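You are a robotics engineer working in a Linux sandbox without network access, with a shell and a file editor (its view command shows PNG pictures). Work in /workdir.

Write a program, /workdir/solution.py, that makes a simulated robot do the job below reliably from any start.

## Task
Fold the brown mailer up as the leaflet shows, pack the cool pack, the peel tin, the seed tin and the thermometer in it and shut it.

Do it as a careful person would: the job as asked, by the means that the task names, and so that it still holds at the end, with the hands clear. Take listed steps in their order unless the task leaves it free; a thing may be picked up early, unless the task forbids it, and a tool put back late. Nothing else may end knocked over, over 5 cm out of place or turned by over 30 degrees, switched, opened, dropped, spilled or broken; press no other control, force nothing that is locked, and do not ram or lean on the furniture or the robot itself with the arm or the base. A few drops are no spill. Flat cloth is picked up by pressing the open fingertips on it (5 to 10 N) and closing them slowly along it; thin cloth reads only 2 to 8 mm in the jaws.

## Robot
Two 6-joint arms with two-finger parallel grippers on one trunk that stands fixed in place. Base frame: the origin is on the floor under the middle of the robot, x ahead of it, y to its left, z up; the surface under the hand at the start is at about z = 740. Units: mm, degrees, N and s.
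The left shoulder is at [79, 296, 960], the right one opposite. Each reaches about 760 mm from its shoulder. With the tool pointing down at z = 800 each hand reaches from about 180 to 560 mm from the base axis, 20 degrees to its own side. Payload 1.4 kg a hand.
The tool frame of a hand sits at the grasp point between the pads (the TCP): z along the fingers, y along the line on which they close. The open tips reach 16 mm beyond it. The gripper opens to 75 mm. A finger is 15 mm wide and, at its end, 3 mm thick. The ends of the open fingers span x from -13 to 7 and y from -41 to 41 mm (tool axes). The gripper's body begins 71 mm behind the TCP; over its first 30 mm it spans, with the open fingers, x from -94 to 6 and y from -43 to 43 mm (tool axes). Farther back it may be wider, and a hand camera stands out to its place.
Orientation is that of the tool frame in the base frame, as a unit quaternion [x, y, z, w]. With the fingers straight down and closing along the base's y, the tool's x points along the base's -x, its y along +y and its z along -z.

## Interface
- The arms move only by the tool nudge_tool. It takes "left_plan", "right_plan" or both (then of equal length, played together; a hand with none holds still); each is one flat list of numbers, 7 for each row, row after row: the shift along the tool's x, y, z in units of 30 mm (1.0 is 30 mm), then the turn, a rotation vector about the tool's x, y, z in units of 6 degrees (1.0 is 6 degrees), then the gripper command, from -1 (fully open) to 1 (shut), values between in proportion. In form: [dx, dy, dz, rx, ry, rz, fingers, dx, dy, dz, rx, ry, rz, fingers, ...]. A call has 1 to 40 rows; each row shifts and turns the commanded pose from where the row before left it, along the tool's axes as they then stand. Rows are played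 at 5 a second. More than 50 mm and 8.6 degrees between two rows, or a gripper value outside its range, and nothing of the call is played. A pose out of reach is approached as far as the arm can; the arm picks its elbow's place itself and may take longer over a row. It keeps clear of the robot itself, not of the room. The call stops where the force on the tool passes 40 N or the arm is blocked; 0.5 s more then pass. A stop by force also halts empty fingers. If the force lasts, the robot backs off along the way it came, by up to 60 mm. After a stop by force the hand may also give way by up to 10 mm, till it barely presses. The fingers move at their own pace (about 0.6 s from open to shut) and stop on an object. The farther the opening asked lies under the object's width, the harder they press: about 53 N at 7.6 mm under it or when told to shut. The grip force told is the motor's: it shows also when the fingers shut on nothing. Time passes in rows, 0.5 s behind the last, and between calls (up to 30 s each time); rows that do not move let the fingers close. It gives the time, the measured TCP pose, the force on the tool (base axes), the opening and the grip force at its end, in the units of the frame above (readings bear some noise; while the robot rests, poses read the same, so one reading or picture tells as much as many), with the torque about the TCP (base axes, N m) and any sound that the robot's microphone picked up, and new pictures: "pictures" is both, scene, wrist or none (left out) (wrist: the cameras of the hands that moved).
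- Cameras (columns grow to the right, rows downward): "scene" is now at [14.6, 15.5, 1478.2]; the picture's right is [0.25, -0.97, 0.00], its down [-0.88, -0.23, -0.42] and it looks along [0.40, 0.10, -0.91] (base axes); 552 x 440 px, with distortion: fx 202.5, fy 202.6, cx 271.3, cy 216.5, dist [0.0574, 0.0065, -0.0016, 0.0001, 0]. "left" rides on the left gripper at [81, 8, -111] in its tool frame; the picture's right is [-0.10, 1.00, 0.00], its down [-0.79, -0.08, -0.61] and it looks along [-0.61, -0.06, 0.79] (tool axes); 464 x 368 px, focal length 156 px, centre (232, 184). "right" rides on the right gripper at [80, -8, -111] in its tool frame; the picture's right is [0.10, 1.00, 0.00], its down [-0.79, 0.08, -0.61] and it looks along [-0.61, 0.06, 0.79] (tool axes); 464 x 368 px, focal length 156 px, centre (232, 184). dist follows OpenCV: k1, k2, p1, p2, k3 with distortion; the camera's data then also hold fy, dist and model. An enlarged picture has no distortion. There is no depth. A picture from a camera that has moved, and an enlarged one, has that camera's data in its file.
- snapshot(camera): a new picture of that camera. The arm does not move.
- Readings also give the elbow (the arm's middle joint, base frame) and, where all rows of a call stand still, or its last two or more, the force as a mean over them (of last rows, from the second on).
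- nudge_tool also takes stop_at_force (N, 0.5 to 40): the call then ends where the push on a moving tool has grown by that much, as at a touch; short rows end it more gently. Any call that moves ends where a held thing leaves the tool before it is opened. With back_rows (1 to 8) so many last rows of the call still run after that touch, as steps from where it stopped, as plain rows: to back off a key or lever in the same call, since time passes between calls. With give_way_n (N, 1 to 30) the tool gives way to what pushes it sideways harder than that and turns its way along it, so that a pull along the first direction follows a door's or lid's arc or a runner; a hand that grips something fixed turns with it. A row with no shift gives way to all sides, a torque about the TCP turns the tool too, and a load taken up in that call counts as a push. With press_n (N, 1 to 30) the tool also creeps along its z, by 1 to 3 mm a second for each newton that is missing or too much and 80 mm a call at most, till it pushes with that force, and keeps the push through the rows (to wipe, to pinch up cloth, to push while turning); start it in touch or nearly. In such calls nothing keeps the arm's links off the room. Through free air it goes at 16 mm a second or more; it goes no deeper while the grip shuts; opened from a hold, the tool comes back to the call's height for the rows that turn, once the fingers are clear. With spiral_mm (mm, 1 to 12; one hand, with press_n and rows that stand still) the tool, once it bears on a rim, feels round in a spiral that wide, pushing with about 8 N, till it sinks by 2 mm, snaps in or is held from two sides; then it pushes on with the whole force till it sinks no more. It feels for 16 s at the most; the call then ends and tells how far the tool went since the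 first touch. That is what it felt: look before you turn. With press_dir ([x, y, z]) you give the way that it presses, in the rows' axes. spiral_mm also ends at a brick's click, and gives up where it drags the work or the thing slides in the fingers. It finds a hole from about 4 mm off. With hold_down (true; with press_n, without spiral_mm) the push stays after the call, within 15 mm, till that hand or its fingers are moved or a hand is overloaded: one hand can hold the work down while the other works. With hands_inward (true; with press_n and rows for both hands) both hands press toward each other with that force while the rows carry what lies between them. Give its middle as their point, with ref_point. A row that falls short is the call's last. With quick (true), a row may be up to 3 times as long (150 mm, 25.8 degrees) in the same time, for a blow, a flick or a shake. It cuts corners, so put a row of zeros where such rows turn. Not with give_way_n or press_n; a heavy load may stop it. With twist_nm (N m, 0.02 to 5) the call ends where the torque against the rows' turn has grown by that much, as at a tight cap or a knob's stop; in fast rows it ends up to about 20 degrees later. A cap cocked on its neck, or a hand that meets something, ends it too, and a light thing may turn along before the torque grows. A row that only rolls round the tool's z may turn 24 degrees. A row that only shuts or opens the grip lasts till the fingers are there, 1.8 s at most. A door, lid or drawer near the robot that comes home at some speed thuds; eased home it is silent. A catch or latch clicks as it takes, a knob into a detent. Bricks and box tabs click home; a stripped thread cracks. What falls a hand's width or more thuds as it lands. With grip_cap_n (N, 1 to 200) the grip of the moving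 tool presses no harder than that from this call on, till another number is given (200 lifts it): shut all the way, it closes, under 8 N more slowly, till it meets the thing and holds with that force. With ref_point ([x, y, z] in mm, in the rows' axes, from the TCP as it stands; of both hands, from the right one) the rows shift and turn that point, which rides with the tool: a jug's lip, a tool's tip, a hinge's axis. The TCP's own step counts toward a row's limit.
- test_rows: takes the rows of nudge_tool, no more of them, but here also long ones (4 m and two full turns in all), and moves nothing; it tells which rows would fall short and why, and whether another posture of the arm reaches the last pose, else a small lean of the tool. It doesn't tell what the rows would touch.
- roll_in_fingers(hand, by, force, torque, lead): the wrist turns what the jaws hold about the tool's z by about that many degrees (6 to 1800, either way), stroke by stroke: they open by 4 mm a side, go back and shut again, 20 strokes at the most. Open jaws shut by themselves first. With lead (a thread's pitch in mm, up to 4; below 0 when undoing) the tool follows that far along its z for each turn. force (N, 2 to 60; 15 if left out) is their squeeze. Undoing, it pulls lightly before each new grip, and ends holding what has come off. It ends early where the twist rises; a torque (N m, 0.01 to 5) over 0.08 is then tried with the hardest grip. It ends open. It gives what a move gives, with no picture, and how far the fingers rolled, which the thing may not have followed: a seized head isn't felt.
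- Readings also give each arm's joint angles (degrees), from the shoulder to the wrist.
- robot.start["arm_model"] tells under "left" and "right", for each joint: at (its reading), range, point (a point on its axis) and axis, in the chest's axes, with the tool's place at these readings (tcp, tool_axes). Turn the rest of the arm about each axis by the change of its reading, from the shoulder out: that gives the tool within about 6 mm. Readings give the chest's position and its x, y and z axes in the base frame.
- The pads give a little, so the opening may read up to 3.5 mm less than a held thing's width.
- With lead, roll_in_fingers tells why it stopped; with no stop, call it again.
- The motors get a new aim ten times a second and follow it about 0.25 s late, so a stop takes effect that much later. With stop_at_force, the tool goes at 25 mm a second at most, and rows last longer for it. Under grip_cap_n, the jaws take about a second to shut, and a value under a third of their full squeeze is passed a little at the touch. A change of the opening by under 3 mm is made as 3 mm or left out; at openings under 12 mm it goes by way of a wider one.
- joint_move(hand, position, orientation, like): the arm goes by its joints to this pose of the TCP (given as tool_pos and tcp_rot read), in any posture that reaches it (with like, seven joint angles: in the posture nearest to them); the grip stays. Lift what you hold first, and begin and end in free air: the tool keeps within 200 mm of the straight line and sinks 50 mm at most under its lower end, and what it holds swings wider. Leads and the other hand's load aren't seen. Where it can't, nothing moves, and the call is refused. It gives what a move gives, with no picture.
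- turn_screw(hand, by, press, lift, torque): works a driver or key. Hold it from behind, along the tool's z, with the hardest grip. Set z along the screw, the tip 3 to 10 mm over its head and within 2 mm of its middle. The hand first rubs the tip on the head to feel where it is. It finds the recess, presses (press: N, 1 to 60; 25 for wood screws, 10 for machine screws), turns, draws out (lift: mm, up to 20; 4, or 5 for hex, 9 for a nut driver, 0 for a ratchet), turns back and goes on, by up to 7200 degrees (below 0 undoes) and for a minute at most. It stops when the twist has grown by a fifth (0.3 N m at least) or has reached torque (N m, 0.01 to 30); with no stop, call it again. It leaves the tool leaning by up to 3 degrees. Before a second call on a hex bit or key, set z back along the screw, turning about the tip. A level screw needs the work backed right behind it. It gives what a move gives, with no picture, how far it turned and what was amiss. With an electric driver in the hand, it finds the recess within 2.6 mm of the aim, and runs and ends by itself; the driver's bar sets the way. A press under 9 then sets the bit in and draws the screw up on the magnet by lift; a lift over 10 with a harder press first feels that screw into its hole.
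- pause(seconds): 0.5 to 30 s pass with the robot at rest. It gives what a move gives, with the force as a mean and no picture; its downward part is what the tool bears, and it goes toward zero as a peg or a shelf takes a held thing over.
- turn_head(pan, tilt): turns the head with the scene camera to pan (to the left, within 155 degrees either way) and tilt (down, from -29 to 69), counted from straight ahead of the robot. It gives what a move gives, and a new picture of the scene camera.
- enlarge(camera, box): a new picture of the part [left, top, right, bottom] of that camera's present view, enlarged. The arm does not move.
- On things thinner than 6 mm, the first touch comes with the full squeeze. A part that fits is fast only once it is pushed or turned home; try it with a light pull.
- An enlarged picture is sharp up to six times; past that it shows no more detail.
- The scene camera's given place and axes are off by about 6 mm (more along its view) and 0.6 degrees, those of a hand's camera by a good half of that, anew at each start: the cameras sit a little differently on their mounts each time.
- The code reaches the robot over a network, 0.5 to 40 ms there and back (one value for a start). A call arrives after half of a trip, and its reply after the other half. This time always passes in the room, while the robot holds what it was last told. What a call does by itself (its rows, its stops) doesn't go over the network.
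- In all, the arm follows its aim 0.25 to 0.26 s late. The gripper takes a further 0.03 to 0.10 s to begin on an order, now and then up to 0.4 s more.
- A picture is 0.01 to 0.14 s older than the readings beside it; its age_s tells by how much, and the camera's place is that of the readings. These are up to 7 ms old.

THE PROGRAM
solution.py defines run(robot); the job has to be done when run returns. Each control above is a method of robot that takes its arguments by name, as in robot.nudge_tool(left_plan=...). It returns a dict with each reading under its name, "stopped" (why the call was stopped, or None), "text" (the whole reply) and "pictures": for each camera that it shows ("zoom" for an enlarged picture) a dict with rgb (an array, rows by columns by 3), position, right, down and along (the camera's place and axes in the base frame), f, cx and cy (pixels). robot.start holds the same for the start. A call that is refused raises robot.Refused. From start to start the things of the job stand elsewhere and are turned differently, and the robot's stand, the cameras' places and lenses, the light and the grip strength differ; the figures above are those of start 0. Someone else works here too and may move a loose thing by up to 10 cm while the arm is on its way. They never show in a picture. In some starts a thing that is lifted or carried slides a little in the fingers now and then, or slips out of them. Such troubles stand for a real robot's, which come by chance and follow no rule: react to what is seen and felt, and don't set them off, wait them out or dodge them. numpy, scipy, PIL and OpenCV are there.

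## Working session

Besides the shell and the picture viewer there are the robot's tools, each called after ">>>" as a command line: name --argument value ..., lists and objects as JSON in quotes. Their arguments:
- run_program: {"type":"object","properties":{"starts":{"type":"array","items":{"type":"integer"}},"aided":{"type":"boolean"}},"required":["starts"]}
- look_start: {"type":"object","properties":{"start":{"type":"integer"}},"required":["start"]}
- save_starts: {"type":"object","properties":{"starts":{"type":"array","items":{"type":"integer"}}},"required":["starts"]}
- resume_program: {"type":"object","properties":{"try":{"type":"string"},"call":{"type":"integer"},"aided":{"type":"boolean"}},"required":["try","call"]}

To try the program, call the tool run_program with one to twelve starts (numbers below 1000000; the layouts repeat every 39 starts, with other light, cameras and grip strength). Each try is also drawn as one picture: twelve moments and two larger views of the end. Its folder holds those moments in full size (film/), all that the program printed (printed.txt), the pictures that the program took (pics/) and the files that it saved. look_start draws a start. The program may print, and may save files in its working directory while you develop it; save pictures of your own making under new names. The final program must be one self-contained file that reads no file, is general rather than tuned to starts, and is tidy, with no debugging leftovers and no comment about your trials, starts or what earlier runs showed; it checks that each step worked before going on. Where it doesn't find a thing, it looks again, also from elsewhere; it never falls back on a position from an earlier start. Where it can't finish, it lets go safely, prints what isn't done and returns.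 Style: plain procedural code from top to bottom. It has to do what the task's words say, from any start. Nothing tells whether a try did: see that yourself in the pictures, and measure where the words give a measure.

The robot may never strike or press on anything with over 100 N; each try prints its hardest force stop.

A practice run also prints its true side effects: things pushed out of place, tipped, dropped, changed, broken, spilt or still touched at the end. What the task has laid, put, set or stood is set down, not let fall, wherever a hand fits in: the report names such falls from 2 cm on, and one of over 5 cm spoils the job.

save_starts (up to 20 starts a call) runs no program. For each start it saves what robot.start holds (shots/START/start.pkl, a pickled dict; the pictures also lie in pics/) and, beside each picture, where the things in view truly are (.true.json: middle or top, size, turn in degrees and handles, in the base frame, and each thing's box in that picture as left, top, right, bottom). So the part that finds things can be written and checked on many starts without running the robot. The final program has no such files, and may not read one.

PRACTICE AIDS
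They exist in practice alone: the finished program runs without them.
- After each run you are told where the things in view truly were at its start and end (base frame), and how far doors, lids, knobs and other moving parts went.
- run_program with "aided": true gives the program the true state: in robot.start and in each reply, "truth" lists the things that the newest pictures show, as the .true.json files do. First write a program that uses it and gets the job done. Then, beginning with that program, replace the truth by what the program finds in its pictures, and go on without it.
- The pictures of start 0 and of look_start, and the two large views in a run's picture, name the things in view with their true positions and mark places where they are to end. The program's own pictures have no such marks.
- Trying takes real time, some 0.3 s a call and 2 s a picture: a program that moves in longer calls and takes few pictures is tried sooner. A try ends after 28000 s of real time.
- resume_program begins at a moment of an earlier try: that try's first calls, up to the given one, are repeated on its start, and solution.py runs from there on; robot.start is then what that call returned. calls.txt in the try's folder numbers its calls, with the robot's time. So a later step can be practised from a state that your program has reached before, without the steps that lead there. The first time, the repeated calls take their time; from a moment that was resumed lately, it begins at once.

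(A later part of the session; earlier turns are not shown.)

>>> run_program --starts '[269,274,275,276,277,278,279,280,281,282,284,285]'

```text
start 269: the program ran to its end; ended at 1085 s after 602 calls; force stops 2, the hardest at 40 N; side effects: none; picture: runs/135_start269/film.png
truly, at the start (base frame, mm): brown mailer middle [347.0, -10.0, 741.0], turned -124.0 degrees; cool pack middle [319.0, 382.0, 749.0], turned 167.0 degrees; brown mailer inside top [350.0, -13.0, 743.0], turned -124.0 degrees; peel tin middle [420.0, 293.0, 749.0], turned 29.0 degrees; seed tin middle [322.0, -259.0, 749.0], turned 170.0 degrees; thermometer middle [452.0, -304.0, 748.0], turned -173.0 degrees; brown mailer right back ear middle [352.0, -153.0, 741.0], turned to 0.0 degrees (shut 90.0, open 0.0); brown mailer right lid wing middle [430.0, -191.0, 741.0], turned to 0.0 degrees (shut 90.0, open 0.0); brown mailer right outer wall middle [278.0, -112.0, 741.0], turned to -0.0 degrees (shut 90.0, open 0.0); brown mailer right wall top middle [260.0, -139.0, 741.0], turned to 0.0 degrees (shut 90.0, open 0.0); brown mailer right inner wall middle [242.0, -165.0, 741.0], turned to 0.0 degrees (shut 90.0, open 0.0); brown mailer back wall middle [417.0, -58.0, 741.0], turned to -0.0 degrees (shut 90.0, open 0.0); brown mailer lid middle [487.0, -105.0, 741.0], turned to -0.0 degrees (shut 90.0, open 0.0); brown mailer left front ear middle [341.0, 132.0, 741.0], turned to -0.0 degrees (shut 90.0, open 0.0); brown mailer right front ear middle [212.0, -58.0, 741.0], turned to -0.0 degrees (shut 90.0, open 0.0); brown mailer tuck flap middle [553.0, -150.0, 741.0], turned to -0.0 degrees (shut 90.0, open 0.0)
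truly, at the end (base frame, mm): brown mailer middle [395.0, 5.0, 741.0], turned -89.0 degrees; brown mailer right wall top middle [395.0, -85.0, 799.0], turned to 91.5 degrees (shut 90.0, open 0.0); brown mailer right front ear middle [363.0, -86.0, 770.0], turned to 89.5 degrees (shut 90.0, open 0.0); brown mailer left wall top middle [394.0, 95.0, 799.0], turned to 92.8 degrees (shut 90.0, open 0.0); brown mailer right outer wall middle [395.0, -89.0, 771.0], turned to 89.5 degrees (shut 90.0, open 0.0); brown mailer left front ear middle [362.0, 95.0, 770.0], turned to 89.5 degrees (shut 90.0, open 0.0); brown mailer right inner wall middle [395.0, -82.0, 771.0], turned to 87.8 degrees (shut 90.0, open 0.0); brown mailer left outer wall middle [394.0, 98.0, 771.0], turned to 89.5 degrees (shut 90.0, open 0.0); brown mailer right lid wing middle [396.0, -75.0, 776.0], turned to 95.3 degrees (shut 90.0, open 0.0); brown mailer left inner wall middle [394.0, 91.0, 771.0], turned to 86.5 degrees (shut 90.0, open 0.0); brown mailer left lid wing middle [394.0, 86.0, 776.0], turned to 93.5 degrees (shut 90.0, open 0.0); brown mailer front wall middle [338.0, 4.0, 770.0], turned to 89.1 degrees (shut 90.0, open 0.0); brown mailer tuck flap middle [341.0, 4.0, 769.0], turned to 88.5 degrees (shut 90.0, open 0.0); brown mailer lid middle [395.0, 5.0, 797.0], turned to 91.1 degrees (shut 90.0, open 0.0); brown mailer back wall middle [450.0, 5.0, 771.0], turned to 91.3 degrees (shut 90.0, open 0.0)
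truly, parts that move: brown mailer right back ear turns from 90 (shut) to 0 (open) degrees: 0 at the start, -48.1 to 141.2 on the way, 89.5 at the end; brown mailer right lid wing turns from 90 (shut) to 0 (open) degrees: 0 at the start, 0 to 160.8 on the way, 95.3 at the end; brown mailer right outer wall turns from 90 (shut) to 0 (open) degrees: -0 at the start, -0.6 to 90.4 on the way, 89.5 at the end; brown mailer right wall top turns from 90 (shut) to 0 (open) degrees: 0 at the start, -2.6 to 93.9 on the way, 91.5 at the end; brown mailer right inner wall turns from 90 (shut) to 0 (open) degrees: 0 at the start, -0.1 to 110.7 on the way, 87.8 at the end; brown mailer back wall turns from 90 (shut) to 0 (open) degrees: -0 at the start, -0.1 to 153.5 on the way, 91.3 at the end; brown mailer lid turns from 90 (shut) to 0 (open) degrees: -0 at the start, -55.3 to 91.1 on the way, 91.1 at the end; brown mailer left front ear turns from 90 (shut) to 0 (open) degrees: -0 at the start, -27.8 to 150.2 on the way, 89.5 at the end
The mailer is folded, packed and shut.

start 274: the program ran to its end; ended at 1112 s after 616 calls; force stops 0; side effects: none; picture: runs/135_start274/film.png
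truly, at the start (base frame, mm): brown mailer middle [390.0, -48.0, 741.0], turned -52.0 degrees; cool pack middle [490.0, 278.0, 749.0], turned 16.0 degrees; brown mailer inside top [394.0, -46.0, 743.0], turned -52.0 degrees; peel tin middle [502.0, 183.0, 749.0], turned 3.0 degrees; seed tin middle [532.0, -306.0, 749.0], turned 165.0 degrees; thermometer middle [502.0, -469.0, 748.0], turned -46.0 degrees; brown mailer left wall top middle [295.0, 74.0, 741.0], turned to 0.0 degrees (shut 90.0, open 0.0); brown mailer left inner wall middle [276.0, 99.0, 741.0], turned to 0.0 degrees (shut 90.0, open 0.0); brown mailer left outer wall middle [315.0, 49.0, 741.0], turned to -0.0 degrees (shut 90.0, open 0.0); brown mailer left back ear middle [386.0, 94.0, 741.0], turned to 0.0 degrees (shut 90.0, open 0.0); brown mailer right front ear middle [395.0, -190.0, 741.0], turned to -0.0 degrees (shut 90.0, open 0.0); brown mailer left front ear middle [253.0, -9.0, 741.0], turned to -0.0 degrees (shut 90.0, open 0.0); brown mailer front wall middle [323.0, -100.0, 741.0], turned to 0.0 degrees (shut 90.0, open 0.0); brown mailer left lid wing middle [461.0, 138.0, 741.0], turned to 0.0 degrees (shut 90.0, open 0.0); brown mailer back wall middle [458.0, 5.0, 741.0], turned to -0.0 degrees (shut 90.0, open 0.0); brown mailer right outer wall middle [466.0, -145.0, 741.0], turned to -0.0 degrees (shut 90.0, open 0.0)
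truly, at the end (base frame, mm): brown mailer middle [396.0, 1.0, 741.0], turned -94.0 degrees; brown mailer right wall top middle [390.0, -89.0, 800.0], turned to 86.6 degrees (shut 90.0, open 0.0); brown mailer left wall top middle [402.0, 91.0, 799.0], turned to 92.7 degrees (shut 90.0, open 0.0); brown mailer left front ear middle [370.0, 93.0, 770.0], turned to 89.5 degrees (shut 90.0, open 0.0); brown mailer right front ear middle [358.0, -87.0, 770.0], turned to 89.5 degrees (shut 90.0, open 0.0); brown mailer left outer wall middle [403.0, 94.0, 771.0], turned to 89.5 degrees (shut 90.0, open 0.0); brown mailer right outer wall middle [390.0, -92.0, 771.0], turned to 89.5 degrees (shut 90.0, open 0.0); brown mailer left inner wall middle [402.0, 87.0, 771.0], turned to 86.6 degrees (shut 90.0, open 0.0); brown mailer right inner wall middle [390.0, -85.0, 771.0], turned to 92.6 degrees (shut 90.0, open 0.0); brown mailer left lid wing middle [402.0, 81.0, 776.0], turned to 95.5 degrees (shut 90.0, open 0.0); brown mailer right lid wing middle [391.0, -79.0, 776.0], turned to 96.4 degrees (shut 90.0, open 0.0); brown mailer front wall middle [339.0, 5.0, 770.0], turned to 89.1 degrees (shut 90.0, open 0.0); brown mailer tuck flap middle [342.0, 5.0, 769.0], turned to 88.5 degrees (shut 90.0, open 0.0); brown mailer lid middle [397.0, 1.0, 797.0], turned to 91.1 degrees (shut 90.0, open 0.0); brown mailer back wall middle [452.0, -3.0, 771.0], turned to 91.3 degrees (shut 90.0, open 0.0)
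truly, parts that move: brown mailer left wall top turns from 90 (shut) to 0 (open) degrees: 0 at the start, -1.4 to 99.2 on the way, 92.7 at the end; brown mailer left inner wall turns from 90 (shut) to 0 (open) degrees: 0 at the start, -0.1 to 107.7 on the way, 86.6 at the end; brown mailer left outer wall turns from 90 (shut) to 0 (open) degrees: -0 at the start, -0.5 to 90.4 on the way, 89.5 at the end; brown mailer left back ear turns from 90 (shut) to 0 (open) degrees: 0 at the start, -53.6 to 145.2 on the way, 89.5 at the end; brown mailer right front ear turns from 90 (shut) to 0 (open) degrees: -0 at the start, -48.1 to 146.4 on the way, 89.5 at the end; brown mailer left front ear turns from 90 (shut) to 0 (open) degrees: -0 at the start, -48.1 to 147.2 on the way, 89.5 at the end; brown mailer front wall turns from 90 (shut) to 0 (open) degrees: 0 at the start, 0 to 151.9 on the way, 89.1 at the end; brown mailer left lid wing turns from 90 (shut) to 0 (open) degrees: 0 at the start, -0.1 to 163.6 on the way, 95.5 at the end
The mailer is folded, packed and shut.

start 275: the program ran to its end; ended at 1030 s after 554 calls; force stops 0; side effects: none; picture: runs/135_start275/film.png
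truly, at the start (base frame, mm): brown mailer middle [289.0, 105.0, 741.0], turned -89.0 degrees; cool pack middle [296.0, 544.0, 749.0], turned -171.0 degrees; brown mailer inside top [293.0, 105.0, 743.0], turned -89.0 degrees; peel tin middle [369.0, 396.0, 749.0], turned 24.0 degrees; seed tin middle [478.0, -274.0, 749.0], turned -139.0 degrees; thermometer middle [326.0, -201.0, 748.0], turned -145.0 degrees; brown mailer right outer wall middle [291.0, -17.0, 741.0], turned to -0.0 degrees (shut 90.0, open 0.0); brown mailer right wall top middle [291.0, -50.0, 741.0], turned to 0.0 degrees (shut 90.0, open 0.0); brown mailer right front ear middle [207.0, -11.0, 741.0], turned to -0.0 degrees (shut 90.0, open 0.0); brown mailer right inner wall middle [292.0, -82.0, 741.0], turned to 0.0 degrees (shut 90.0, open 0.0); brown mailer right back ear middle [375.0, -9.0, 741.0], turned to 0.0 degrees (shut 90.0, open 0.0); brown mailer left wall top middle [287.0, 260.0, 741.0], turned to 0.0 degrees (shut 90.0, open 0.0); brown mailer left outer wall middle [288.0, 228.0, 741.0], turned to -0.0 degrees (shut 90.0, open 0.0); brown mailer left inner wall middle [287.0, 292.0, 741.0], turned to 0.0 degrees (shut 90.0, open 0.0); brown mailer left back ear middle [372.0, 221.0, 741.0], turned to 0.0 degrees (shut 90.0, open 0.0); brown mailer front wall middle [204.0, 104.0, 741.0], turned to 0.0 degrees (shut 90.0, open 0.0)
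truly, at the end (base frame, mm): brown mailer middle [401.0, 0.0, 741.0], turned -90.0 degrees; brown mailer left wall top middle [400.0, 90.0, 799.0], turned to 92.9 degrees (shut 90.0, open 0.0); brown mailer left front ear middle [368.0, 90.0, 770.0], turned to 89.5 degrees (shut 90.0, open 0.0); brown mailer right wall top middle [401.0, -90.0, 800.0], turned to 88.2 degrees (shut 90.0, open 0.0); brown mailer right front ear middle [369.0, -91.0, 770.0], turned to 89.5 degrees (shut 90.0, open 0.0); brown mailer left outer wall middle [400.0, 93.0, 771.0], turned to 89.5 degrees (shut 90.0, open 0.0); brown mailer right outer wall middle [401.0, -94.0, 771.0], turned to 89.5 degrees (shut 90.0, open 0.0); brown mailer left inner wall middle [400.0, 86.0, 771.0], turned to 86.4 degrees (shut 90.0, open 0.0); brown mailer left lid wing middle [401.0, 80.0, 776.0], turned to 93.7 degrees (shut 90.0, open 0.0); brown mailer right inner wall middle [401.0, -87.0, 771.0], turned to 91.1 degrees (shut 90.0, open 0.0); brown mailer right lid wing middle [401.0, -81.0, 776.0], turned to 94.8 degrees (shut 90.0, open 0.0); brown mailer front wall middle [344.0, -1.0, 770.0], turned to 89.1 degrees (shut 90.0, open 0.0); brown mailer tuck flap middle [347.0, -1.0, 769.0], turned to 88.5 degrees (shut 90.0, open 0.0); brown mailer lid middle [401.0, 0.0, 797.0], turned to 91.1 degrees (shut 90.0, open 0.0); brown mailer back wall middle [457.0, 0.0, 771.0], turned to 91.3 degrees (shut 90.0, open 0.0)
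truly, parts that move: brown mailer right outer wall turns from 90 (shut) to 0 (open) degrees: -0 at the start, -0.2 to 90.4 on the way, 89.5 at the end; brown mailer right wall top turns from 90 (shut) to 0 (open) degrees: 0 at the start, -0.3 to 92.8 on the way, 88.2 at the end; brown mailer right front ear turns from 90 (shut) to 0 (open) degrees: -0 at the start, -40.7 to 148 on the way, 89.5 at the end; brown mailer right inner wall turns from 90 (shut) to 0 (open) degrees: 0 at the start, 0 to 110.5 on the way, 91.1 at the end; brown mailer right back ear turns from 90 (shut) to 0 (open) degrees: 0 at the start, -49.6 to 142 on the way, 89.5 at the end; brown mailer left wall top turns from 90 (shut) to 0 (open) degrees: 0 at the start, -0.5 to 98.9 on the way, 92.9 at the end; brown mailer left outer wall turns from 90 (shut) to 0 (open) degrees: -0 at the start, -0.2 to 90.5 on the way, 89.5 at the end; brown mailer left inner wall turns from 90 (shut) to 0 (open) degrees: 0 at the start, -0.1 to 108.5 on the way, 86.4 at the end
The mailer is folded, packed and shut.

start 276: the program ran to its end; ended at 1034 s after 568 calls; force stops 1, the hardest at 40 N; side effects: none; picture: runs/135_start276/film.png
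truly, at the start (base frame, mm): brown mailer middle [369.0, 131.0, 741.0], turned -139.0 degrees; cool pack middle [322.0, 329.0, 749.0], turned 21.0 degrees; brown mailer inside top [372.0, 128.0, 743.0], turned -139.0 degrees; peel tin middle [518.0, 477.0, 749.0], turned -140.0 degrees; seed tin middle [311.0, -168.0, 749.0], turned 141.0 degrees; thermometer middle [443.0, -298.0, 748.0], turned -117.0 degrees; brown mailer front wall middle [314.0, 196.0, 741.0], turned to 0.0 degrees (shut 90.0, open 0.0); brown mailer left front ear middle [402.0, 270.0, 741.0], turned to -0.0 degrees (shut 90.0, open 0.0); brown mailer right inner wall middle [227.0, 10.0, 741.0], turned to 0.0 degrees (shut 90.0, open 0.0); brown mailer right back ear middle [337.0, -7.0, 741.0], turned to 0.0 degrees (shut 90.0, open 0.0); brown mailer right wall top middle [251.0, 31.0, 741.0], turned to 0.0 degrees (shut 90.0, open 0.0); brown mailer right outer wall middle [276.0, 52.0, 741.0], turned to -0.0 degrees (shut 90.0, open 0.0); brown mailer left outer wall middle [462.0, 211.0, 741.0], turned to -0.0 degrees (shut 90.0, open 0.0); brown mailer right front ear middle [227.0, 121.0, 741.0], turned to -0.0 degrees (shut 90.0, open 0.0); brown mailer right lid wing middle [401.0, -65.0, 741.0], turned to 0.0 degrees (shut 90.0, open 0.0); brown mailer left wall top middle [487.0, 232.0, 741.0], turned to 0.0 degrees (shut 90.0, open 0.0)
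truly, at the end (base frame, mm): brown mailer middle [406.0, -5.0, 741.0], turned -91.0 degrees; brown mailer left wall top middle [408.0, 85.0, 799.0], turned to 92.6 degrees (shut 90.0, open 0.0); brown mailer right wall top middle [404.0, -95.0, 800.0], turned to 90.3 degrees (shut 90.0, open 0.0); brown mailer left front ear middle [376.0, 86.0, 770.0], turned to 89.5 degrees (shut 90.0, open 0.0); brown mailer right front ear middle [372.0, -94.0, 770.0], turned to 89.5 degrees (shut 90.0, open 0.0); brown mailer left outer wall middle [408.0, 88.0, 771.0], turned to 89.5 degrees (shut 90.0, open 0.0); brown mailer right outer wall middle [404.0, -99.0, 771.0], turned to 89.5 degrees (shut 90.0, open 0.0); brown mailer left inner wall middle [408.0, 81.0, 771.0], turned to 86.7 degrees (shut 90.0, open 0.0); brown mailer right inner wall middle [404.0, -91.0, 771.0], turned to 89.0 degrees (shut 90.0, open 0.0); brown mailer left lid wing middle [408.0, 75.0, 776.0], turned to 95.3 degrees (shut 90.0, open 0.0); brown mailer right lid wing middle [405.0, -85.0, 776.0], turned to 96.2 degrees (shut 90.0, open 0.0); brown mailer front wall middle [349.0, -4.0, 770.0], turned to 89.1 degrees (shut 90.0, open 0.0); brown mailer tuck flap middle [352.0, -4.0, 769.0], turned to 88.5 degrees (shut 90.0, open 0.0); brown mailer lid middle [406.0, -5.0, 797.0], turned to 91.1 degrees (shut 90.0, open 0.0); brown mailer back wall middle [462.0, -6.0, 771.0], turned to 91.3 degrees (shut 90.0, open 0.0)
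truly, parts that move: brown mailer front wall turns from 90 (shut) to 0 (open) degrees: 0 at the start, 0 to 147.2 on the way, 89.1 at the end; brown mailer left front ear turns from 90 (shut) to 0 (open) degrees: -0 at the start, -28.9 to 148.9 on the way, 89.5 at the end; brown mailer right inner wall turns from 90 (shut) to 0 (open) degrees: 0 at the start, -0.1 to 110.8 on the way, 89 at the end; brown mailer right back ear turns from 90 (shut) to 0 (open) degrees: 0 at the start, -45.4 to 142.4 on the way, 89.5 at the end; brown mailer right wall top turns from 90 (shut) to 0 (open) degrees: 0 at the start, -0.2 to 92.3 on the way, 90.3 at the end; brown mailer right outer wall turns from 90 (shut) to 0 (open) degrees: -0 at the start, -0.2 to 90.4 on the way, 89.5 at the end; brown mailer left outer wall turns from 90 (shut) to 0 (open) degrees: -0 at the start, -0.2 to 90.5 on the way, 89.5 at the end; brown mailer right front ear turns from 90 (shut) to 0 (open) degrees: -0 at the start, -28.9 to 143.7 on the way, 89.5 at the end
The mailer is folded, packed and shut.

start 277: the program ran to its end; ended at 1124 s after 610 calls; force stops 0; side effects: none; picture: runs/135_start277/film.png
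truly, at the start (base frame, mm): brown mailer middle [431.0, 1.0, 741.0], turned -85.0 degrees; cool pack middle [492.0, 276.0, 749.0], turned -145.0 degrees; brown mailer inside top [435.0, 2.0, 743.0], turned -85.0 degrees; peel tin middle [355.0, 319.0, 749.0], turned 54.0 degrees; seed tin middle [363.0, -255.0, 749.0], turned -62.0 degrees; thermometer middle [531.0, -282.0, 748.0], turned 32.0 degrees; brown mailer right front ear middle [358.0, -121.0, 741.0], turned to -0.0 degrees (shut 90.0, open 0.0); brown mailer left front ear middle [337.0, 108.0, 741.0], turned to -0.0 degrees (shut 90.0, open 0.0); brown mailer right outer wall middle [442.0, -121.0, 741.0], turned to -0.0 degrees (shut 90.0, open 0.0); brown mailer right wall top middle [445.0, -153.0, 741.0], turned to 0.0 degrees (shut 90.0, open 0.0); brown mailer front wall middle [346.0, -7.0, 741.0], turned to 0.0 degrees (shut 90.0, open 0.0); brown mailer left wall top middle [417.0, 156.0, 741.0], turned to 0.0 degrees (shut 90.0, open 0.0); brown mailer left inner wall middle [414.0, 187.0, 741.0], turned to 0.0 degrees (shut 90.0, open 0.0); brown mailer left outer wall middle [420.0, 123.0, 741.0], turned to -0.0 degrees (shut 90.0, open 0.0); brown mailer right inner wall middle [448.0, -184.0, 741.0], turned to 0.0 degrees (shut 90.0, open 0.0); brown mailer left back ear middle [504.0, 123.0, 741.0], turned to 0.0 degrees (shut 90.0, open 0.0)
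truly, at the end (base frame, mm): brown mailer middle [407.0, 6.0, 741.0], turned -87.0 degrees; brown mailer left wall top middle [403.0, 96.0, 799.0], turned to 92.8 degrees (shut 90.0, open 0.0); brown mailer left front ear middle [371.0, 94.0, 770.0], turned to 89.5 degrees (shut 90.0, open 0.0); brown mailer right wall top middle [411.0, -84.0, 799.0], turned to 91.8 degrees (shut 90.0, open 0.0); brown mailer right front ear middle [379.0, -86.0, 770.0], turned to 89.5 degrees (shut 90.0, open 0.0); brown mailer left outer wall middle [403.0, 99.0, 771.0], turned to 89.5 degrees (shut 90.0, open 0.0); brown mailer left inner wall middle [403.0, 92.0, 771.0], turned to 86.5 degrees (shut 90.0, open 0.0); brown mailer right outer wall middle [411.0, -88.0, 771.0], turned to 89.5 degrees (shut 90.0, open 0.0); brown mailer left lid wing middle [404.0, 86.0, 776.0], turned to 94.3 degrees (shut 90.0, open 0.0); brown mailer right inner wall middle [411.0, -81.0, 771.0], turned to 87.5 degrees (shut 90.0, open 0.0); brown mailer right lid wing middle [411.0, -75.0, 776.0], turned to 92.2 degrees (shut 90.0, open 0.0); brown mailer front wall middle [350.0, 3.0, 770.0], turned to 89.1 degrees (shut 90.0, open 0.0); brown mailer tuck flap middle [353.0, 3.0, 769.0], turned to 88.5 degrees (shut 90.0, open 0.0); brown mailer lid middle [407.0, 6.0, 797.0], turned to 91.1 degrees (shut 90.0, open 0.0); brown mailer back wall middle [463.0, 8.0, 771.0], turned to 91.3 degrees (shut 90.0, open 0.0)
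truly, parts that move: brown mailer right front ear turns from 90 (shut) to 0 (open) degrees: -0 at the start, -27.9 to 144.1 on the way, 89.5 at the end; brown mailer left front ear turns from 90 (shut) to 0 (open) degrees: -0 at the start, -27.9 to 147.5 on the way, 89.5 at the end; brown mailer right outer wall turns from 90 (shut) to 0 (open) degrees: -0 at the start, -0.6 to 90.4 on the way, 89.5 at the end; brown mailer right wall top turns from 90 (shut) to 0 (open) degrees: 0 at the start, -2.4 to 93.9 on the way, 91.8 at the end; brown mailer front wall turns from 90 (shut) to 0 (open) degrees: 0 at the start, -0.1 to 147 on the way, 89.1 at the end; brown mailer left wall top turns from 90 (shut) to 0 (open) degrees: 0 at the start, -1.4 to 99.3 on the way, 92.8 at the end; brown mailer left inner wall turns from 90 (shut) to 0 (open) degrees: 0 at the start, 0 to 108.2 on the way, 86.5 at the end; brown mailer left outer wall turns from 90 (shut) to 0 (open) degrees: -0 at the start, -0.5 to 90.4 on the way, 89.5 at the end
The mailer is folded, packed and shut.

start 278: the program ran to its end; ended at 1075 s after 592 calls; force stops 0; side effects: none; picture: runs/135_start278/film.png
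truly, at the start (base frame, mm): brown mailer middle [394.0, -56.0, 741.0], turned 81.0 degrees; cool pack middle [452.0, 309.0, 749.0], turned -163.0 degrees; brown mailer inside top [390.0, -56.0, 743.0], turned 81.0 degrees; peel tin middle [300.0, 157.0, 749.0], turned -113.0 degrees; seed tin middle [288.0, -334.0, 749.0], turned -133.0 degrees; thermometer middle [402.0, -337.0, 748.0], turned -171.0 degrees; brown mailer left inner wall middle [365.0, -241.0, 741.0], turned to 0.0 degrees (shut 90.0, open 0.0); brown mailer right lid wing middle [241.0, 72.0, 741.0], turned to 0.0 degrees (shut 90.0, open 0.0); brown mailer left wall top middle [370.0, -209.0, 741.0], turned to 0.0 degrees (shut 90.0, open 0.0); brown mailer right back ear middle [328.0, 70.0, 741.0], turned to 0.0 degrees (shut 90.0, open 0.0); brown mailer left outer wall middle [375.0, -177.0, 741.0], turned to -0.0 degrees (shut 90.0, open 0.0); brown mailer lid middle [226.0, -30.0, 741.0], turned to -0.0 degrees (shut 90.0, open 0.0); brown mailer back wall middle [309.0, -43.0, 741.0], turned to -0.0 degrees (shut 90.0, open 0.0); brown mailer left back ear middle [293.0, -157.0, 741.0], turned to 0.0 degrees (shut 90.0, open 0.0); brown mailer left front ear middle [459.0, -183.0, 741.0], turned to -0.0 degrees (shut 90.0, open 0.0); brown mailer tuck flap middle [147.0, -17.0, 741.0], turned to -0.0 degrees (shut 90.0, open 0.0)
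truly, at the end (base frame, mm): brown mailer middle [399.0, 5.0, 741.0], turned -90.0 degrees; brown mailer left wall top middle [399.0, 96.0, 799.0], turned to 92.9 degrees (shut 90.0, open 0.0); brown mailer left front ear middle [367.0, 95.0, 770.0], turned to 89.5 degrees (shut 90.0, open 0.0); brown mailer left outer wall middle [399.0, 99.0, 771.0], turned to 89.5 degrees (shut 90.0, open 0.0); brown mailer right wall top middle [399.0, -85.0, 799.0], turned to 91.5 degrees (shut 90.0, open 0.0); brown mailer right front ear middle [367.0, -85.0, 770.0], turned to 89.5 degrees (shut 90.0, open 0.0); brown mailer left inner wall middle [399.0, 92.0, 771.0], turned to 86.4 degrees (shut 90.0, open 0.0); brown mailer left lid wing middle [399.0, 85.0, 776.0], turned to 95.4 degrees (shut 90.0, open 0.0); brown mailer right outer wall middle [399.0, -88.0, 771.0], turned to 89.5 degrees (shut 90.0, open 0.0); brown mailer right inner wall middle [399.0, -81.0, 771.0], turned to 87.8 degrees (shut 90.0, open 0.0); brown mailer right lid wing middle [400.0, -75.0, 776.0], turned to 94.8 degrees (shut 90.0, open 0.0); brown mailer front wall middle [342.0, 5.0, 770.0], turned to 89.2 degrees (shut 90.0, open 0.0); brown mailer tuck flap middle [345.0, 5.0, 769.0], turned to 88.4 degrees (shut 90.0, open 0.0); brown mailer lid middle [399.0, 5.0, 797.0], turned to 91.2 degrees (shut 90.0, open 0.0); brown mailer back wall middle [455.0, 6.0, 771.0], turned to 91.3 degrees (shut 90.0, open 0.0)
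truly, parts that move: brown mailer left inner wall turns from 90 (shut) to 0 (open) degrees: 0 at the start, -0.1 to 111.1 on the way, 86.4 at the end; brown mailer right lid wing turns from 90 (shut) to 0 (open) degrees: 0 at the start, -6.8 to 160.4 on the way, 94.8 at the end; brown mailer left wall top turns from 90 (shut) to 0 (open) degrees: 0 at the start, -0.5 to 99.4 on the way, 92.9 at the end; brown mailer right back ear turns from 90 (shut) to 0 (open) degrees: 0 at the start, -45.8 to 141.3 on the way, 89.5 at the end; brown mailer left outer wall turns from 90 (shut) to 0 (open) degrees: -0 at the start, -0.2 to 90.5 on the way, 89.5 at the end; brown mailer lid turns from 90 (shut) to 0 (open) degrees: -0 at the start, -54.2 to 91.2 on the way, 91.2 at the end; brown mailer back wall turns from 90 (shut) to 0 (open) degrees: -0 at the start, -0 to 153 on the way, 91.3 at the end; brown mailer left back ear turns from 90 (shut) to 0 (open) degrees: 0 at the start, -45.8 to 144.7 on the way, 89.5 at the end
The mailer is folded, packed and shut.

start 279: the program ran to its end; ended at 1045 s after 569 calls; force stops 1, the hardest at 40 N; side effects: none; picture: runs/135_start279/film.png
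truly, at the start (base frame, mm): brown mailer middle [391.0, 145.0, 741.0], turned 96.0 degrees; cool pack middle [575.0, 318.0, 749.0], turned 32.0 degrees; brown mailer inside top [387.0, 144.0, 743.0], turned 96.0 degrees; peel tin middle [383.0, 452.0, 749.0], turned 134.0 degrees; seed tin middle [307.0, -107.0, 749.0], turned 5.0 degrees; thermometer middle [576.0, -107.0, 748.0], turned 179.0 degrees; brown mailer left lid wing middle [233.0, 23.0, 741.0], turned to 0.0 degrees (shut 90.0, open 0.0); brown mailer left back ear middle [320.0, 21.0, 741.0], turned to 0.0 degrees (shut 90.0, open 0.0); brown mailer left outer wall middle [405.0, 23.0, 741.0], turned to -0.0 degrees (shut 90.0, open 0.0); brown mailer left wall top middle [408.0, -9.0, 741.0], turned to 0.0 degrees (shut 90.0, open 0.0); brown mailer lid middle [223.0, 126.0, 741.0], turned to -0.0 degrees (shut 90.0, open 0.0); brown mailer back wall middle [306.0, 135.0, 741.0], turned to -0.0 degrees (shut 90.0, open 0.0); brown mailer left inner wall middle [412.0, -41.0, 741.0], turned to 0.0 degrees (shut 90.0, open 0.0); brown mailer right back ear middle [294.0, 249.0, 741.0], turned to 0.0 degrees (shut 90.0, open 0.0); brown mailer tuck flap middle [143.0, 117.0, 741.0], turned to -0.0 degrees (shut 90.0, open 0.0); brown mailer right lid wing middle [210.0, 228.0, 741.0], turned to 0.0 degrees (shut 90.0, open 0.0)
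truly, at the end (base frame, mm): brown mailer middle [400.0, -5.0, 741.0], turned -88.0 degrees; brown mailer left wall top middle [397.0, 85.0, 799.0], turned to 92.9 degrees (shut 90.0, open 0.0); brown mailer right wall top middle [403.0, -95.0, 800.0], turned to 89.5 degrees (shut 90.0, open 0.0); brown mailer right front ear middle [371.0, -97.0, 770.0], turned to 89.5 degrees (shut 90.0, open 0.0); brown mailer left front ear middle [365.0, 84.0, 770.0], turned to 89.5 degrees (shut 90.0, open 0.0); brown mailer left outer wall middle [396.0, 88.0, 771.0], turned to 89.5 degrees (shut 90.0, open 0.0); brown mailer right outer wall middle [403.0, -99.0, 771.0], turned to 89.5 degrees (shut 90.0, open 0.0); brown mailer left inner wall middle [397.0, 81.0, 771.0], turned to 86.4 degrees (shut 90.0, open 0.0); brown mailer right inner wall middle [403.0, -92.0, 771.0], turned to 89.8 degrees (shut 90.0, open 0.0); brown mailer left lid wing middle [397.0, 75.0, 776.0], turned to 94.2 degrees (shut 90.0, open 0.0); brown mailer right lid wing middle [403.0, -85.0, 776.0], turned to 95.7 degrees (shut 90.0, open 0.0); brown mailer front wall middle [343.0, -7.0, 770.0], turned to 89.1 degrees (shut 90.0, open 0.0); brown mailer tuck flap middle [346.0, -7.0, 769.0], turned to 88.5 degrees (shut 90.0, open 0.0); brown mailer lid middle [400.0, -5.0, 797.0], turned to 91.1 degrees (shut 90.0, open 0.0); brown mailer back wall middle [456.0, -3.0, 771.0], turned to 91.3 degrees (shut 90.0, open 0.0)
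truly, parts that move: brown mailer left lid wing turns from 90 (shut) to 0 (open) degrees: 0 at the start, -7.7 to 160.9 on the way, 94.2 at the end; brown mailer left back ear turns from 90 (shut) to 0 (open) degrees: 0 at the start, -49.4 to 142.6 on the way, 89.5 at the end; brown mailer left outer wall turns from 90 (shut) to 0 (open) degrees: -0 at the start, -0.1 to 90.5 on the way, 89.5 at the end; brown mailer left wall top turns from 90 (shut) to 0 (open) degrees: 0 at the start, -0.3 to 99.4 on the way, 92.9 at the end; brown mailer lid turns from 90 (shut) to 0 (open) degrees: -0 at the start, -55.6 to 91.1 on the way, 91.1 at the end; brown mailer back wall turns from 90 (shut) to 0 (open) degrees: -0 at the start, -0.1 to 153.8 on the way, 91.3 at the end; brown mailer left inner wall turns from 90 (shut) to 0 (open) degrees: 0 at the start, -0.1 to 107.7 on the way, 86.4 at the end; brown mailer right back ear turns from 90 (shut) to 0 (open) degrees: 0 at the start, -49.4 to 142.3 on the way, 89.5 at the end
The mailer is folded, packed and shut.

start 280: the program ran to its end; ended at 1092 s after 601 calls; force stops 0; side effects: none; picture: runs/135_start280/film.png
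truly, at the start (base frame, mm): brown mailer middle [514.0, 7.0, 741.0], turned 87.0 degrees; cool pack middle [534.0, 297.0, 749.0], turned -153.0 degrees; brown mailer inside top [510.0, 7.0, 743.0], turned 87.0 degrees; peel tin middle [692.0, 281.0, 749.0], turned -113.0 degrees; seed tin middle [407.0, -214.0, 749.0], turned 155.0 degrees; thermometer middle [629.0, -244.0, 748.0], turned -121.0 degrees; brown mailer left inner wall middle [503.0, -179.0, 741.0], turned to 0.0 degrees (shut 90.0, open 0.0); brown mailer right lid wing middle [350.0, 120.0, 741.0], turned to 0.0 degrees (shut 90.0, open 0.0)
truly, at the end (base frame, mm): brown mailer middle [405.0, 2.0, 741.0], turned -90.0 degrees; brown mailer left wall top middle [405.0, 92.0, 799.0], turned to 93.2 degrees (shut 90.0, open 0.0); brown mailer left front ear middle [373.0, 92.0, 770.0], turned to 89.5 degrees (shut 90.0, open 0.0); brown mailer left outer wall middle [405.0, 96.0, 771.0], turned to 89.5 degrees (shut 90.0, open 0.0); brown mailer right wall top middle [406.0, -88.0, 800.0], turned to 88.1 degrees (shut 90.0, open 0.0); brown mailer left inner wall middle [405.0, 89.0, 771.0], turned to 86.1 degrees (shut 90.0, open 0.0); brown mailer right front ear middle [374.0, -88.0, 770.0], turned to 89.5 degrees (shut 90.0, open 0.0); brown mailer left lid wing middle [405.0, 82.0, 776.0], turned to 95.1 degrees (shut 90.0, open 0.0); brown mailer right outer wall middle [406.0, -91.0, 771.0], turned to 89.5 degrees (shut 90.0, open 0.0); brown mailer right inner wall middle [406.0, -84.0, 771.0], turned to 91.2 degrees (shut 90.0, open 0.0); brown mailer right lid wing middle [406.0, -78.0, 776.0], turned to 96.0 degrees (shut 90.0, open 0.0); brown mailer front wall middle [348.0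, 2.0, 770.0], turned to 89.1 degrees (shut 90.0, open 0.0); brown mailer tuck flap middle [351.0, 2.0, 769.0], turned to 88.4 degrees (shut 90.0, open 0.0); brown mailer lid middle [406.0, 2.0, 797.0], turned to 91.1 degrees (shut 90.0, open 0.0); brown mailer back wall middle [461.0, 3.0, 771.0], turned to 91.3 degrees (shut 90.0, open 0.0)
truly, parts that move: brown mailer left inner wall turns from 90 (shut) to 0 (open) degrees: 0 at the start, 0 to 110.5 on the way, 86.1 at the end; brown mailer right lid wing turns from 90 (shut) to 0 (open) degrees: 0 at the start, -7.3 to 162.3 on the way, 96 at the end; brown mailer right inner wall turns from 90 (shut) to 0 (open) degrees: 0 at the start, 0 to 110.4 on the way, 91.2 at the end; brown mailer right back ear turns from 90 (shut) to 0 (open) degrees: 0 at the start, -56.4 to 140.7 on the way, 89.5 at the end; brown mailer right wall top turns from 90 (shut) to 0 (open) degrees: 0 at the start, -0.3 to 91.3 on the way, 88.1 at the end; brown mailer left lid wing turns from 90 (shut) to 0 (open) degrees: 0 at the start, 0 to 163.9 on the way, 95.1 at the end; brown mailer left wall top turns from 90 (shut) to 0 (open) degrees: 0 at the start, -0.3 to 99.4 on the way, 93.2 at the end; brown mailer left back ear turns from 90 (shut) to 0 (open) degrees: 0 at the start, -56.4 to 142.8 on the way, 89.5 at the end
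The mailer is folded, packed and shut.

start 281: the program ran to its end; ended at 1013 s after 551 calls; force stops 0; side effects: none; picture: runs/135_start281/film.png
truly, at the start (base frame, mm): brown mailer middle [372.0, -44.0, 741.0], turned 53.0 degrees; cool pack middle [285.0, 324.0, 749.0], turned 97.0 degrees; brown mailer inside top [369.0, -41.0, 743.0], turned 53.0 degrees; peel tin middle [517.0, 221.0, 749.0], turned 35.0 degrees; seed tin middle [269.0, -396.0, 749.0], turned 84.0 degrees; thermometer middle [405.0, -303.0, 748.0], turned -54.0 degrees; brown mailer right lid wing middle [299.0, 142.0, 741.0], turned to 0.0 degrees (shut 90.0, open 0.0); brown mailer right back ear middle [375.0, 99.0, 741.0], turned to 0.0 degrees (shut 90.0, open 0.0); brown mailer lid middle [237.0, 59.0, 741.0], turned to -0.0 degrees (shut 90.0, open 0.0); brown mailer back wall middle [304.0, 8.0, 741.0], turned to -0.0 degrees (shut 90.0, open 0.0); brown mailer right outer wall middle [446.0, 53.0, 741.0], turned to -0.0 degrees (shut 90.0, open 0.0); brown mailer tuck flap middle [174.0, 108.0, 741.0], turned to -0.0 degrees (shut 90.0, open 0.0); brown mailer right wall top middle [466.0, 79.0, 741.0], turned to 0.0 degrees (shut 90.0, open 0.0); brown mailer right inner wall middle [485.0, 104.0, 741.0], turned to 0.0 degrees (shut 90.0, open 0.0); brown mailer left wall top middle [278.0, -167.0, 741.0], turned to 0.0 degrees (shut 90.0, open 0.0); brown mailer left outer wall middle [297.0, -141.0, 741.0], turned to -0.0 degrees (shut 90.0, open 0.0)
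truly, at the end (base frame, mm): brown mailer middle [390.0, 12.0, 741.0], turned -88.0 degrees; brown mailer left wall top middle [387.0, 102.0, 799.0], turned to 93.0 degrees (shut 90.0, open 0.0); brown mailer left front ear middle [355.0, 101.0, 770.0], turned to 89.5 degrees (shut 90.0, open 0.0); brown mailer left outer wall middle [387.0, 106.0, 771.0], turned to 89.5 degrees (shut 90.0, open 0.0); brown mailer left inner wall middle [387.0, 98.0, 771.0], turned to 86.2 degrees (shut 90.0, open 0.0); brown mailer right wall top middle [392.0, -78.0, 800.0], turned to 90.1 degrees (shut 90.0, open 0.0); brown mailer left lid wing middle [388.0, 92.0, 776.0], turned to 95.9 degrees (shut 90.0, open 0.0); brown mailer right front ear middle [360.0, -79.0, 770.0], turned to 89.5 degrees (shut 90.0, open 0.0); brown mailer right outer wall middle [392.0, -81.0, 771.0], turned to 89.5 degrees (shut 90.0, open 0.0); brown mailer right inner wall middle [392.0, -74.0, 771.0], turned to 89.2 degrees (shut 90.0, open 0.0); brown mailer right lid wing middle [392.0, -67.0, 776.0], turned to 96.5 degrees (shut 90.0, open 0.0); brown mailer front wall middle [333.0, 10.0, 770.0], turned to 89.1 degrees (shut 90.0, open 0.0); brown mailer tuck flap middle [336.0, 11.0, 769.0], turned to 88.4 degrees (shut 90.0, open 0.0); brown mailer lid middle [390.0, 12.0, 797.0], turned to 91.1 degrees (shut 90.0, open 0.0); brown mailer back wall middle [446.0, 14.0, 771.0], turned to 91.3 degrees (shut 90.0, open 0.0)
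truly, parts that move: brown mailer right lid wing turns from 90 (shut) to 0 (open) degrees: 0 at the start, -7.7 to 163 on the way, 96.5 at the end; brown mailer right back ear turns from 90 (shut) to 0 (open) degrees: 0 at the start, -52.9 to 141.3 on the way, 89.5 at the end; brown mailer lid turns from 90 (shut) to 0 (open) degrees: -0 at the start, -56 to 91.1 on the way, 91.1 at the end; brown mailer back wall turns from 90 (shut) to 0 (open) degrees: -0 at the start, -0.1 to 154.8 on the way, 91.3 at the end; brown mailer right outer wall turns from 90 (shut) to 0 (open) degrees: -0 at the start, -0.2 to 90.5 on the way, 89.5 at the end; brown mailer tuck flap turns from 90 (shut) to 0 (open) degrees: -0 at the start, -0 to 126.8 on the way, 88.4 at the end; brown mailer right wall top turns from 90 (shut) to 0 (open) degrees: 0 at the start, -0.5 to 92.1 on the way, 90.1 at the end; brown mailer right inner wall turns from 90 (shut) to 0 (open) degrees: 0 at the start, 0 to 111.7 on the way, 89.2 at the end
The mailer is folded, packed and shut.

start 282: the program ran to its end; ended at 1023 s after 549 calls; force stops 0; side effects: none; picture: runs/135_start282/film.png
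truly, at the start (base frame, mm): brown mailer middle [407.0, 2.0, 741.0], turned -135.0 degrees; cool pack middle [350.0, 171.0, 749.0], turned 14.0 degrees; brown mailer inside top [410.0, -1.0, 743.0], turned -135.0 degrees; peel tin middle [471.0, 295.0, 749.0], turned 148.0 degrees; seed tin middle [491.0, -374.0, 749.0], turned -12.0 degrees; thermometer middle [368.0, -455.0, 748.0], turned -128.0 degrees; brown mailer right lid wing middle [454.0, -192.0, 741.0], turned to 0.0 degrees (shut 90.0, open 0.0); brown mailer right back ear middle [385.0, -138.0, 741.0], turned to 0.0 degrees (shut 90.0, open 0.0); brown mailer right inner wall middle [275.0, -129.0, 741.0], turned to 0.0 degrees (shut 90.0, open 0.0); brown mailer right wall top middle [297.0, -107.0, 741.0], turned to 0.0 degrees (shut 90.0, open 0.0); brown mailer right outer wall middle [320.0, -84.0, 741.0], turned to -0.0 degrees (shut 90.0, open 0.0); brown mailer lid middle [527.0, -118.0, 741.0], turned to -0.0 degrees (shut 90.0, open 0.0); brown mailer back wall middle [468.0, -59.0, 741.0], turned to -0.0 degrees (shut 90.0, open 0.0); brown mailer tuck flap middle [583.0, -175.0, 741.0], turned to -0.0 degrees (shut 90.0, open 0.0); brown mailer right front ear middle [267.0, -19.0, 741.0], turned to -0.0 degrees (shut 90.0, open 0.0); brown mailer left lid wing middle [601.0, -46.0, 741.0], turned to 0.0 degrees (shut 90.0, open 0.0)
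truly, at the end (base frame, mm): brown mailer middle [419.0, 0.0, 741.0], turned -91.0 degrees; brown mailer left wall top middle [420.0, 90.0, 799.0], turned to 93.8 degrees (shut 90.0, open 0.0); brown mailer left front ear middle [388.0, 90.0, 770.0], turned to 89.5 degrees (shut 90.0, open 0.0); brown mailer right wall top middle [418.0, -90.0, 800.0], turned to 85.0 degrees (shut 90.0, open 0.0); brown mailer right front ear middle [386.0, -90.0, 770.0], turned to 89.5 degrees (shut 90.0, open 0.0); brown mailer left outer wall middle [420.0, 93.0, 771.0], turned to 89.5 degrees (shut 90.0, open 0.0); brown mailer right outer wall middle [418.0, -94.0, 771.0], turned to 89.5 degrees (shut 90.0, open 0.0); brown mailer left inner wall middle [420.0, 86.0, 771.0], turned to 85.5 degrees (shut 90.0, open 0.0); brown mailer right inner wall middle [418.0, -86.0, 772.0], turned to 94.2 degrees (shut 90.0, open 0.0); brown mailer left lid wing middle [420.0, 81.0, 776.0], turned to 93.6 degrees (shut 90.0, open 0.0); brown mailer right lid wing middle [418.0, -80.0, 776.0], turned to 95.5 degrees (shut 90.0, open 0.0); brown mailer front wall middle [362.0, 1.0, 770.0], turned to 89.2 degrees (shut 90.0, open 0.0); brown mailer tuck flap middle [365.0, 1.0, 769.0], turned to 88.4 degrees (shut 90.0, open 0.0); brown mailer lid middle [419.0, 0.0, 797.0], turned to 91.2 degrees (shut 90.0, open 0.0); brown mailer back wall middle [475.0, -1.0, 771.0], turned to 91.2 degrees (shut 90.0, open 0.0)
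truly, parts that move: brown mailer right lid wing turns from 90 (shut) to 0 (open) degrees: 0 at the start, -0.1 to 161.7 on the way, 95.5 at the end; brown mailer right back ear turns from 90 (shut) to 0 (open) degrees: 0 at the start, -61.6 to 142.2 on the way, 89.5 at the end; brown mailer right inner wall turns from 90 (shut) to 0 (open) degrees: 0 at the start, -0.1 to 110.9 on the way, 94.2 at the end; brown mailer right wall top turns from 90 (shut) to 0 (open) degrees: 0 at the start, -0.5 to 97.5 on the way, 85 at the end; brown mailer right outer wall turns from 90 (shut) to 0 (open) degrees: -0 at the start, -0.2 to 90.4 on the way, 89.5 at the end; brown mailer lid turns from 90 (shut) to 0 (open) degrees: -0 at the start, -60.6 to 91.2 on the way, 91.2 at the end; brown mailer back wall turns from 90 (shut) to 0 (open) degrees: -0 at the start, -0.1 to 157.5 on the way, 91.2 at the end; brown mailer tuck flap turns from 90 (shut) to 0 (open) degrees: -0 at the start, -0 to 129.4 on the way, 88.4 at the end
The mailer is folded, packed and shut.

start 284: the program ran to its end; ended at 1035 s after 574 calls; force stops 0; side effects: none; picture: runs/135_start284/film.png
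truly, at the start (base frame, mm): brown mailer middle [382.0, 4.0, 741.0], turned -70.0 degrees; cool pack middle [315.0, 328.0, 749.0], turned -150.0 degrees; brown mailer inside top [385.0, 6.0, 743.0], turned -70.0 degrees; peel tin middle [612.0, 290.0, 749.0], turned -12.0 degrees; seed tin middle [579.0, -187.0, 749.0], turned 126.0 degrees; thermometer middle [280.0, -203.0, 748.0], turned 164.0 degrees; brown mailer left inner wall middle [318.0, 180.0, 741.0], turned to 0.0 degrees (shut 90.0, open 0.0); brown mailer left wall top middle [329.0, 150.0, 741.0], turned to 0.0 degrees (shut 90.0, open 0.0); brown mailer left outer wall middle [340.0, 119.0, 741.0], turned to -0.0 degrees (shut 90.0, open 0.0); brown mailer left back ear middle [422.0, 141.0, 741.0], turned to 0.0 degrees (shut 90.0, open 0.0); brown mailer right front ear middle [341.0, -132.0, 741.0], turned to -0.0 degrees (shut 90.0, open 0.0); brown mailer front wall middle [301.0, -25.0, 741.0], turned to 0.0 degrees (shut 90.0, open 0.0); brown mailer left front ear middle [263.0, 84.0, 741.0], turned to -0.0 degrees (shut 90.0, open 0.0); brown mailer right outer wall middle [423.0, -111.0, 741.0], turned to -0.0 degrees (shut 90.0, open 0.0); brown mailer right wall top middle [434.0, -141.0, 741.0], turned to 0.0 degrees (shut 90.0, open 0.0); brown mailer left lid wing middle [507.0, 159.0, 741.0], turned to 0.0 degrees (shut 90.0, open 0.0)
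truly, at the end (base frame, mm): brown mailer middle [403.0, -2.0, 741.0], turned -92.0 degrees; brown mailer left wall top middle [406.0, 88.0, 800.0], turned to 88.2 degrees (shut 90.0, open 0.0); brown mailer left front ear middle [374.0, 89.0, 770.0], turned to 89.5 degrees (shut 90.0, open 0.0); brown mailer right wall top middle [401.0, -92.0, 800.0], turned to 89.6 degrees (shut 90.0, open 0.0); brown mailer right front ear middle [369.0, -91.0, 770.0], turned to 89.5 degrees (shut 90.0, open 0.0); brown mailer left outer wall middle [406.0, 92.0, 771.0], turned to 89.5 degrees (shut 90.0, open 0.0); brown mailer right outer wall middle [401.0, -95.0, 771.0], turned to 89.5 degrees (shut 90.0, open 0.0); brown mailer left inner wall middle [406.0, 85.0, 771.0], turned to 91.1 degrees (shut 90.0, open 0.0); brown mailer left lid wing middle [406.0, 79.0, 776.0], turned to 94.2 degrees (shut 90.0, open 0.0); brown mailer right inner wall middle [401.0, -88.0, 771.0], turned to 89.7 degrees (shut 90.0, open 0.0); brown mailer right lid wing middle [401.0, -82.0, 776.0], turned to 95.7 degrees (shut 90.0, open 0.0); brown mailer front wall middle [346.0, 0.0, 770.0], turned to 89.1 degrees (shut 90.0, open 0.0); brown mailer tuck flap middle [349.0, 0.0, 769.0], turned to 88.4 degrees (shut 90.0, open 0.0); brown mailer lid middle [404.0, -2.0, 797.0], turned to 91.1 degrees (shut 90.0, open 0.0); brown mailer back wall middle [459.0, -3.0, 771.0], turned to 91.3 degrees (shut 90.0, open 0.0)
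truly, parts that move: brown mailer left inner wall turns from 90 (shut) to 0 (open) degrees: 0 at the start, 0 to 108 on the way, 91.1 at the end; brown mailer left wall top turns from 90 (shut) to 0 (open) degrees: 0 at the start, -0.4 to 99.4 on the way, 88.2 at the end; brown mailer left outer wall turns from 90 (shut) to 0 (open) degrees: -0 at the start, -0.2 to 90.5 on the way, 89.5 at the end; brown mailer left back ear turns from 90 (shut) to 0 (open) degrees: 0 at the start, -36.5 to 141.2 on the way, 89.5 at the end; brown mailer right front ear turns from 90 (shut) to 0 (open) degrees: -0 at the start, -48.5 to 146.4 on the way, 89.5 at the end; brown mailer front wall turns from 90 (shut) to 0 (open) degrees: 0 at the start, 0 to 152 on the way, 89.1 at the end; brown mailer left front ear turns from 90 (shut) to 0 (open) degrees: -0 at the start, -48.5 to 149 on the way, 89.5 at the end; brown mailer right outer wall turns from 90 (shut) to 0 (open) degrees: -0 at the start, -0.2 to 90.4 on the way, 89.5 at the end
The mailer is folded, packed and shut.

start 285: the program ran to its end; ended at 1065 s after 592 calls; force stops 0; side effects: none; picture: runs/135_start285/film.png
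truly, at the start (base frame, mm): brown mailer middle [412.0, 41.0, 741.0], turned -83.0 degrees; cool pack middle [376.0, 436.0, 749.0], turned 27.0 degrees; brown mailer inside top [416.0, 41.0, 743.0], turned -83.0 degrees; peel tin middle [421.0, 339.0, 749.0], turned -118.0 degrees; seed tin middle [645.0, -131.0, 749.0], turned -57.0 degrees; thermometer middle [468.0, -254.0, 748.0], turned 27.0 degrees; brown mailer left front ear middle [314.0, 144.0, 741.0], turned to -0.0 degrees (shut 90.0, open 0.0); brown mailer left outer wall middle [396.0, 162.0, 741.0], turned to -0.0 degrees (shut 90.0, open 0.0); brown mailer left wall top middle [392.0, 195.0, 741.0], turned to 0.0 degrees (shut 90.0, open 0.0); brown mailer left inner wall middle [388.0, 226.0, 741.0], turned to 0.0 degrees (shut 90.0, open 0.0); brown mailer front wall middle [328.0, 30.0, 741.0], turned to 0.0 degrees (shut 90.0, open 0.0); brown mailer left back ear middle [481.0, 166.0, 741.0], turned to 0.0 degrees (shut 90.0, open 0.0); brown mailer back wall middle [497.0, 52.0, 741.0], turned to -0.0 degrees (shut 90.0, open 0.0); brown mailer right front ear middle [343.0, -84.0, 741.0], turned to -0.0 degrees (shut 90.0, open 0.0); brown mailer right outer wall middle [428.0, -81.0, 741.0], turned to -0.0 degrees (shut 90.0, open 0.0); brown mailer left lid wing middle [568.0, 165.0, 741.0], turned to 0.0 degrees (shut 90.0, open 0.0)
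truly, at the end (base frame, mm): brown mailer middle [418.0, 7.0, 741.0], turned -91.0 degrees; brown mailer left front ear middle [387.0, 98.0, 770.0], turned to 89.5 degrees (shut 90.0, open 0.0); brown mailer left wall top middle [419.0, 97.0, 799.0], turned to 92.7 degrees (shut 90.0, open 0.0); brown mailer left outer wall middle [419.0, 101.0, 771.0], turned to 89.5 degrees (shut 90.0, open 0.0); brown mailer right wall top middle [417.0, -83.0, 799.0], turned to 91.9 degrees (shut 90.0, open 0.0); brown mailer right front ear middle [385.0, -83.0, 770.0], turned to 89.5 degrees (shut 90.0, open 0.0); brown mailer left inner wall middle [419.0, 93.0, 771.0], turned to 86.6 degrees (shut 90.0, open 0.0); brown mailer left lid wing middle [419.0, 88.0, 776.0], turned to 92.6 degrees (shut 90.0, open 0.0); brown mailer right outer wall middle [417.0, -86.0, 771.0], turned to 89.5 degrees (shut 90.0, open 0.0); brown mailer right inner wall middle [417.0, -79.0, 771.0], turned to 87.4 degrees (shut 90.0, open 0.0); brown mailer right lid wing middle [417.0, -73.0, 776.0], turned to 95.1 degrees (shut 90.0, open 0.0); brown mailer front wall middle [361.0, 8.0, 770.0], turned to 89.1 degrees (shut 90.0, open 0.0); brown mailer tuck flap middle [364.0, 8.0, 769.0], turned to 88.5 degrees (shut 90.0, open 0.0); brown mailer lid middle [418.0, 7.0, 797.0], turned to 91.1 degrees (shut 90.0, open 0.0); brown mailer back wall middle [474.0, 7.0, 771.0], turned to 91.3 degrees (shut 90.0, open 0.0)
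truly, parts that move: brown mailer left front ear turns from 90 (shut) to 0 (open) degrees: -0 at the start, -42.1 to 145.4 on the way, 89.5 at the end; brown mailer left outer wall turns from 90 (shut) to 0 (open) degrees: -0 at the start, -0.2 to 90.4 on the way, 89.5 at the end; brown mailer left wall top turns from 90 (shut) to 0 (open) degrees: 0 at the start, -0.5 to 99.4 on the way, 92.7 at the end; brown mailer left inner wall turns from 90 (shut) to 0 (open) degrees: 0 at the start, -0.1 to 111.1 on the way, 86.6 at the end; brown mailer front wall turns from 90 (shut) to 0 (open) degrees: 0 at the start, 0 to 150.3 on the way, 89.1 at the end; brown mailer left back ear turns from 90 (shut) to 0 (open) degrees: 0 at the start, -58.5 to 145 on the way, 89.5 at the end; brown mailer back wall turns from 90 (shut) to 0 (open) degrees: -0 at the start, -0.3 to 156.6 on the way, 91.3 at the end; brown mailer right front ear turns from 90 (shut) to 0 (open) degrees: -0 at the start, -42.1 to 144.8 on the way, 89.5 at the end
The mailer is folded, packed and shut.
```

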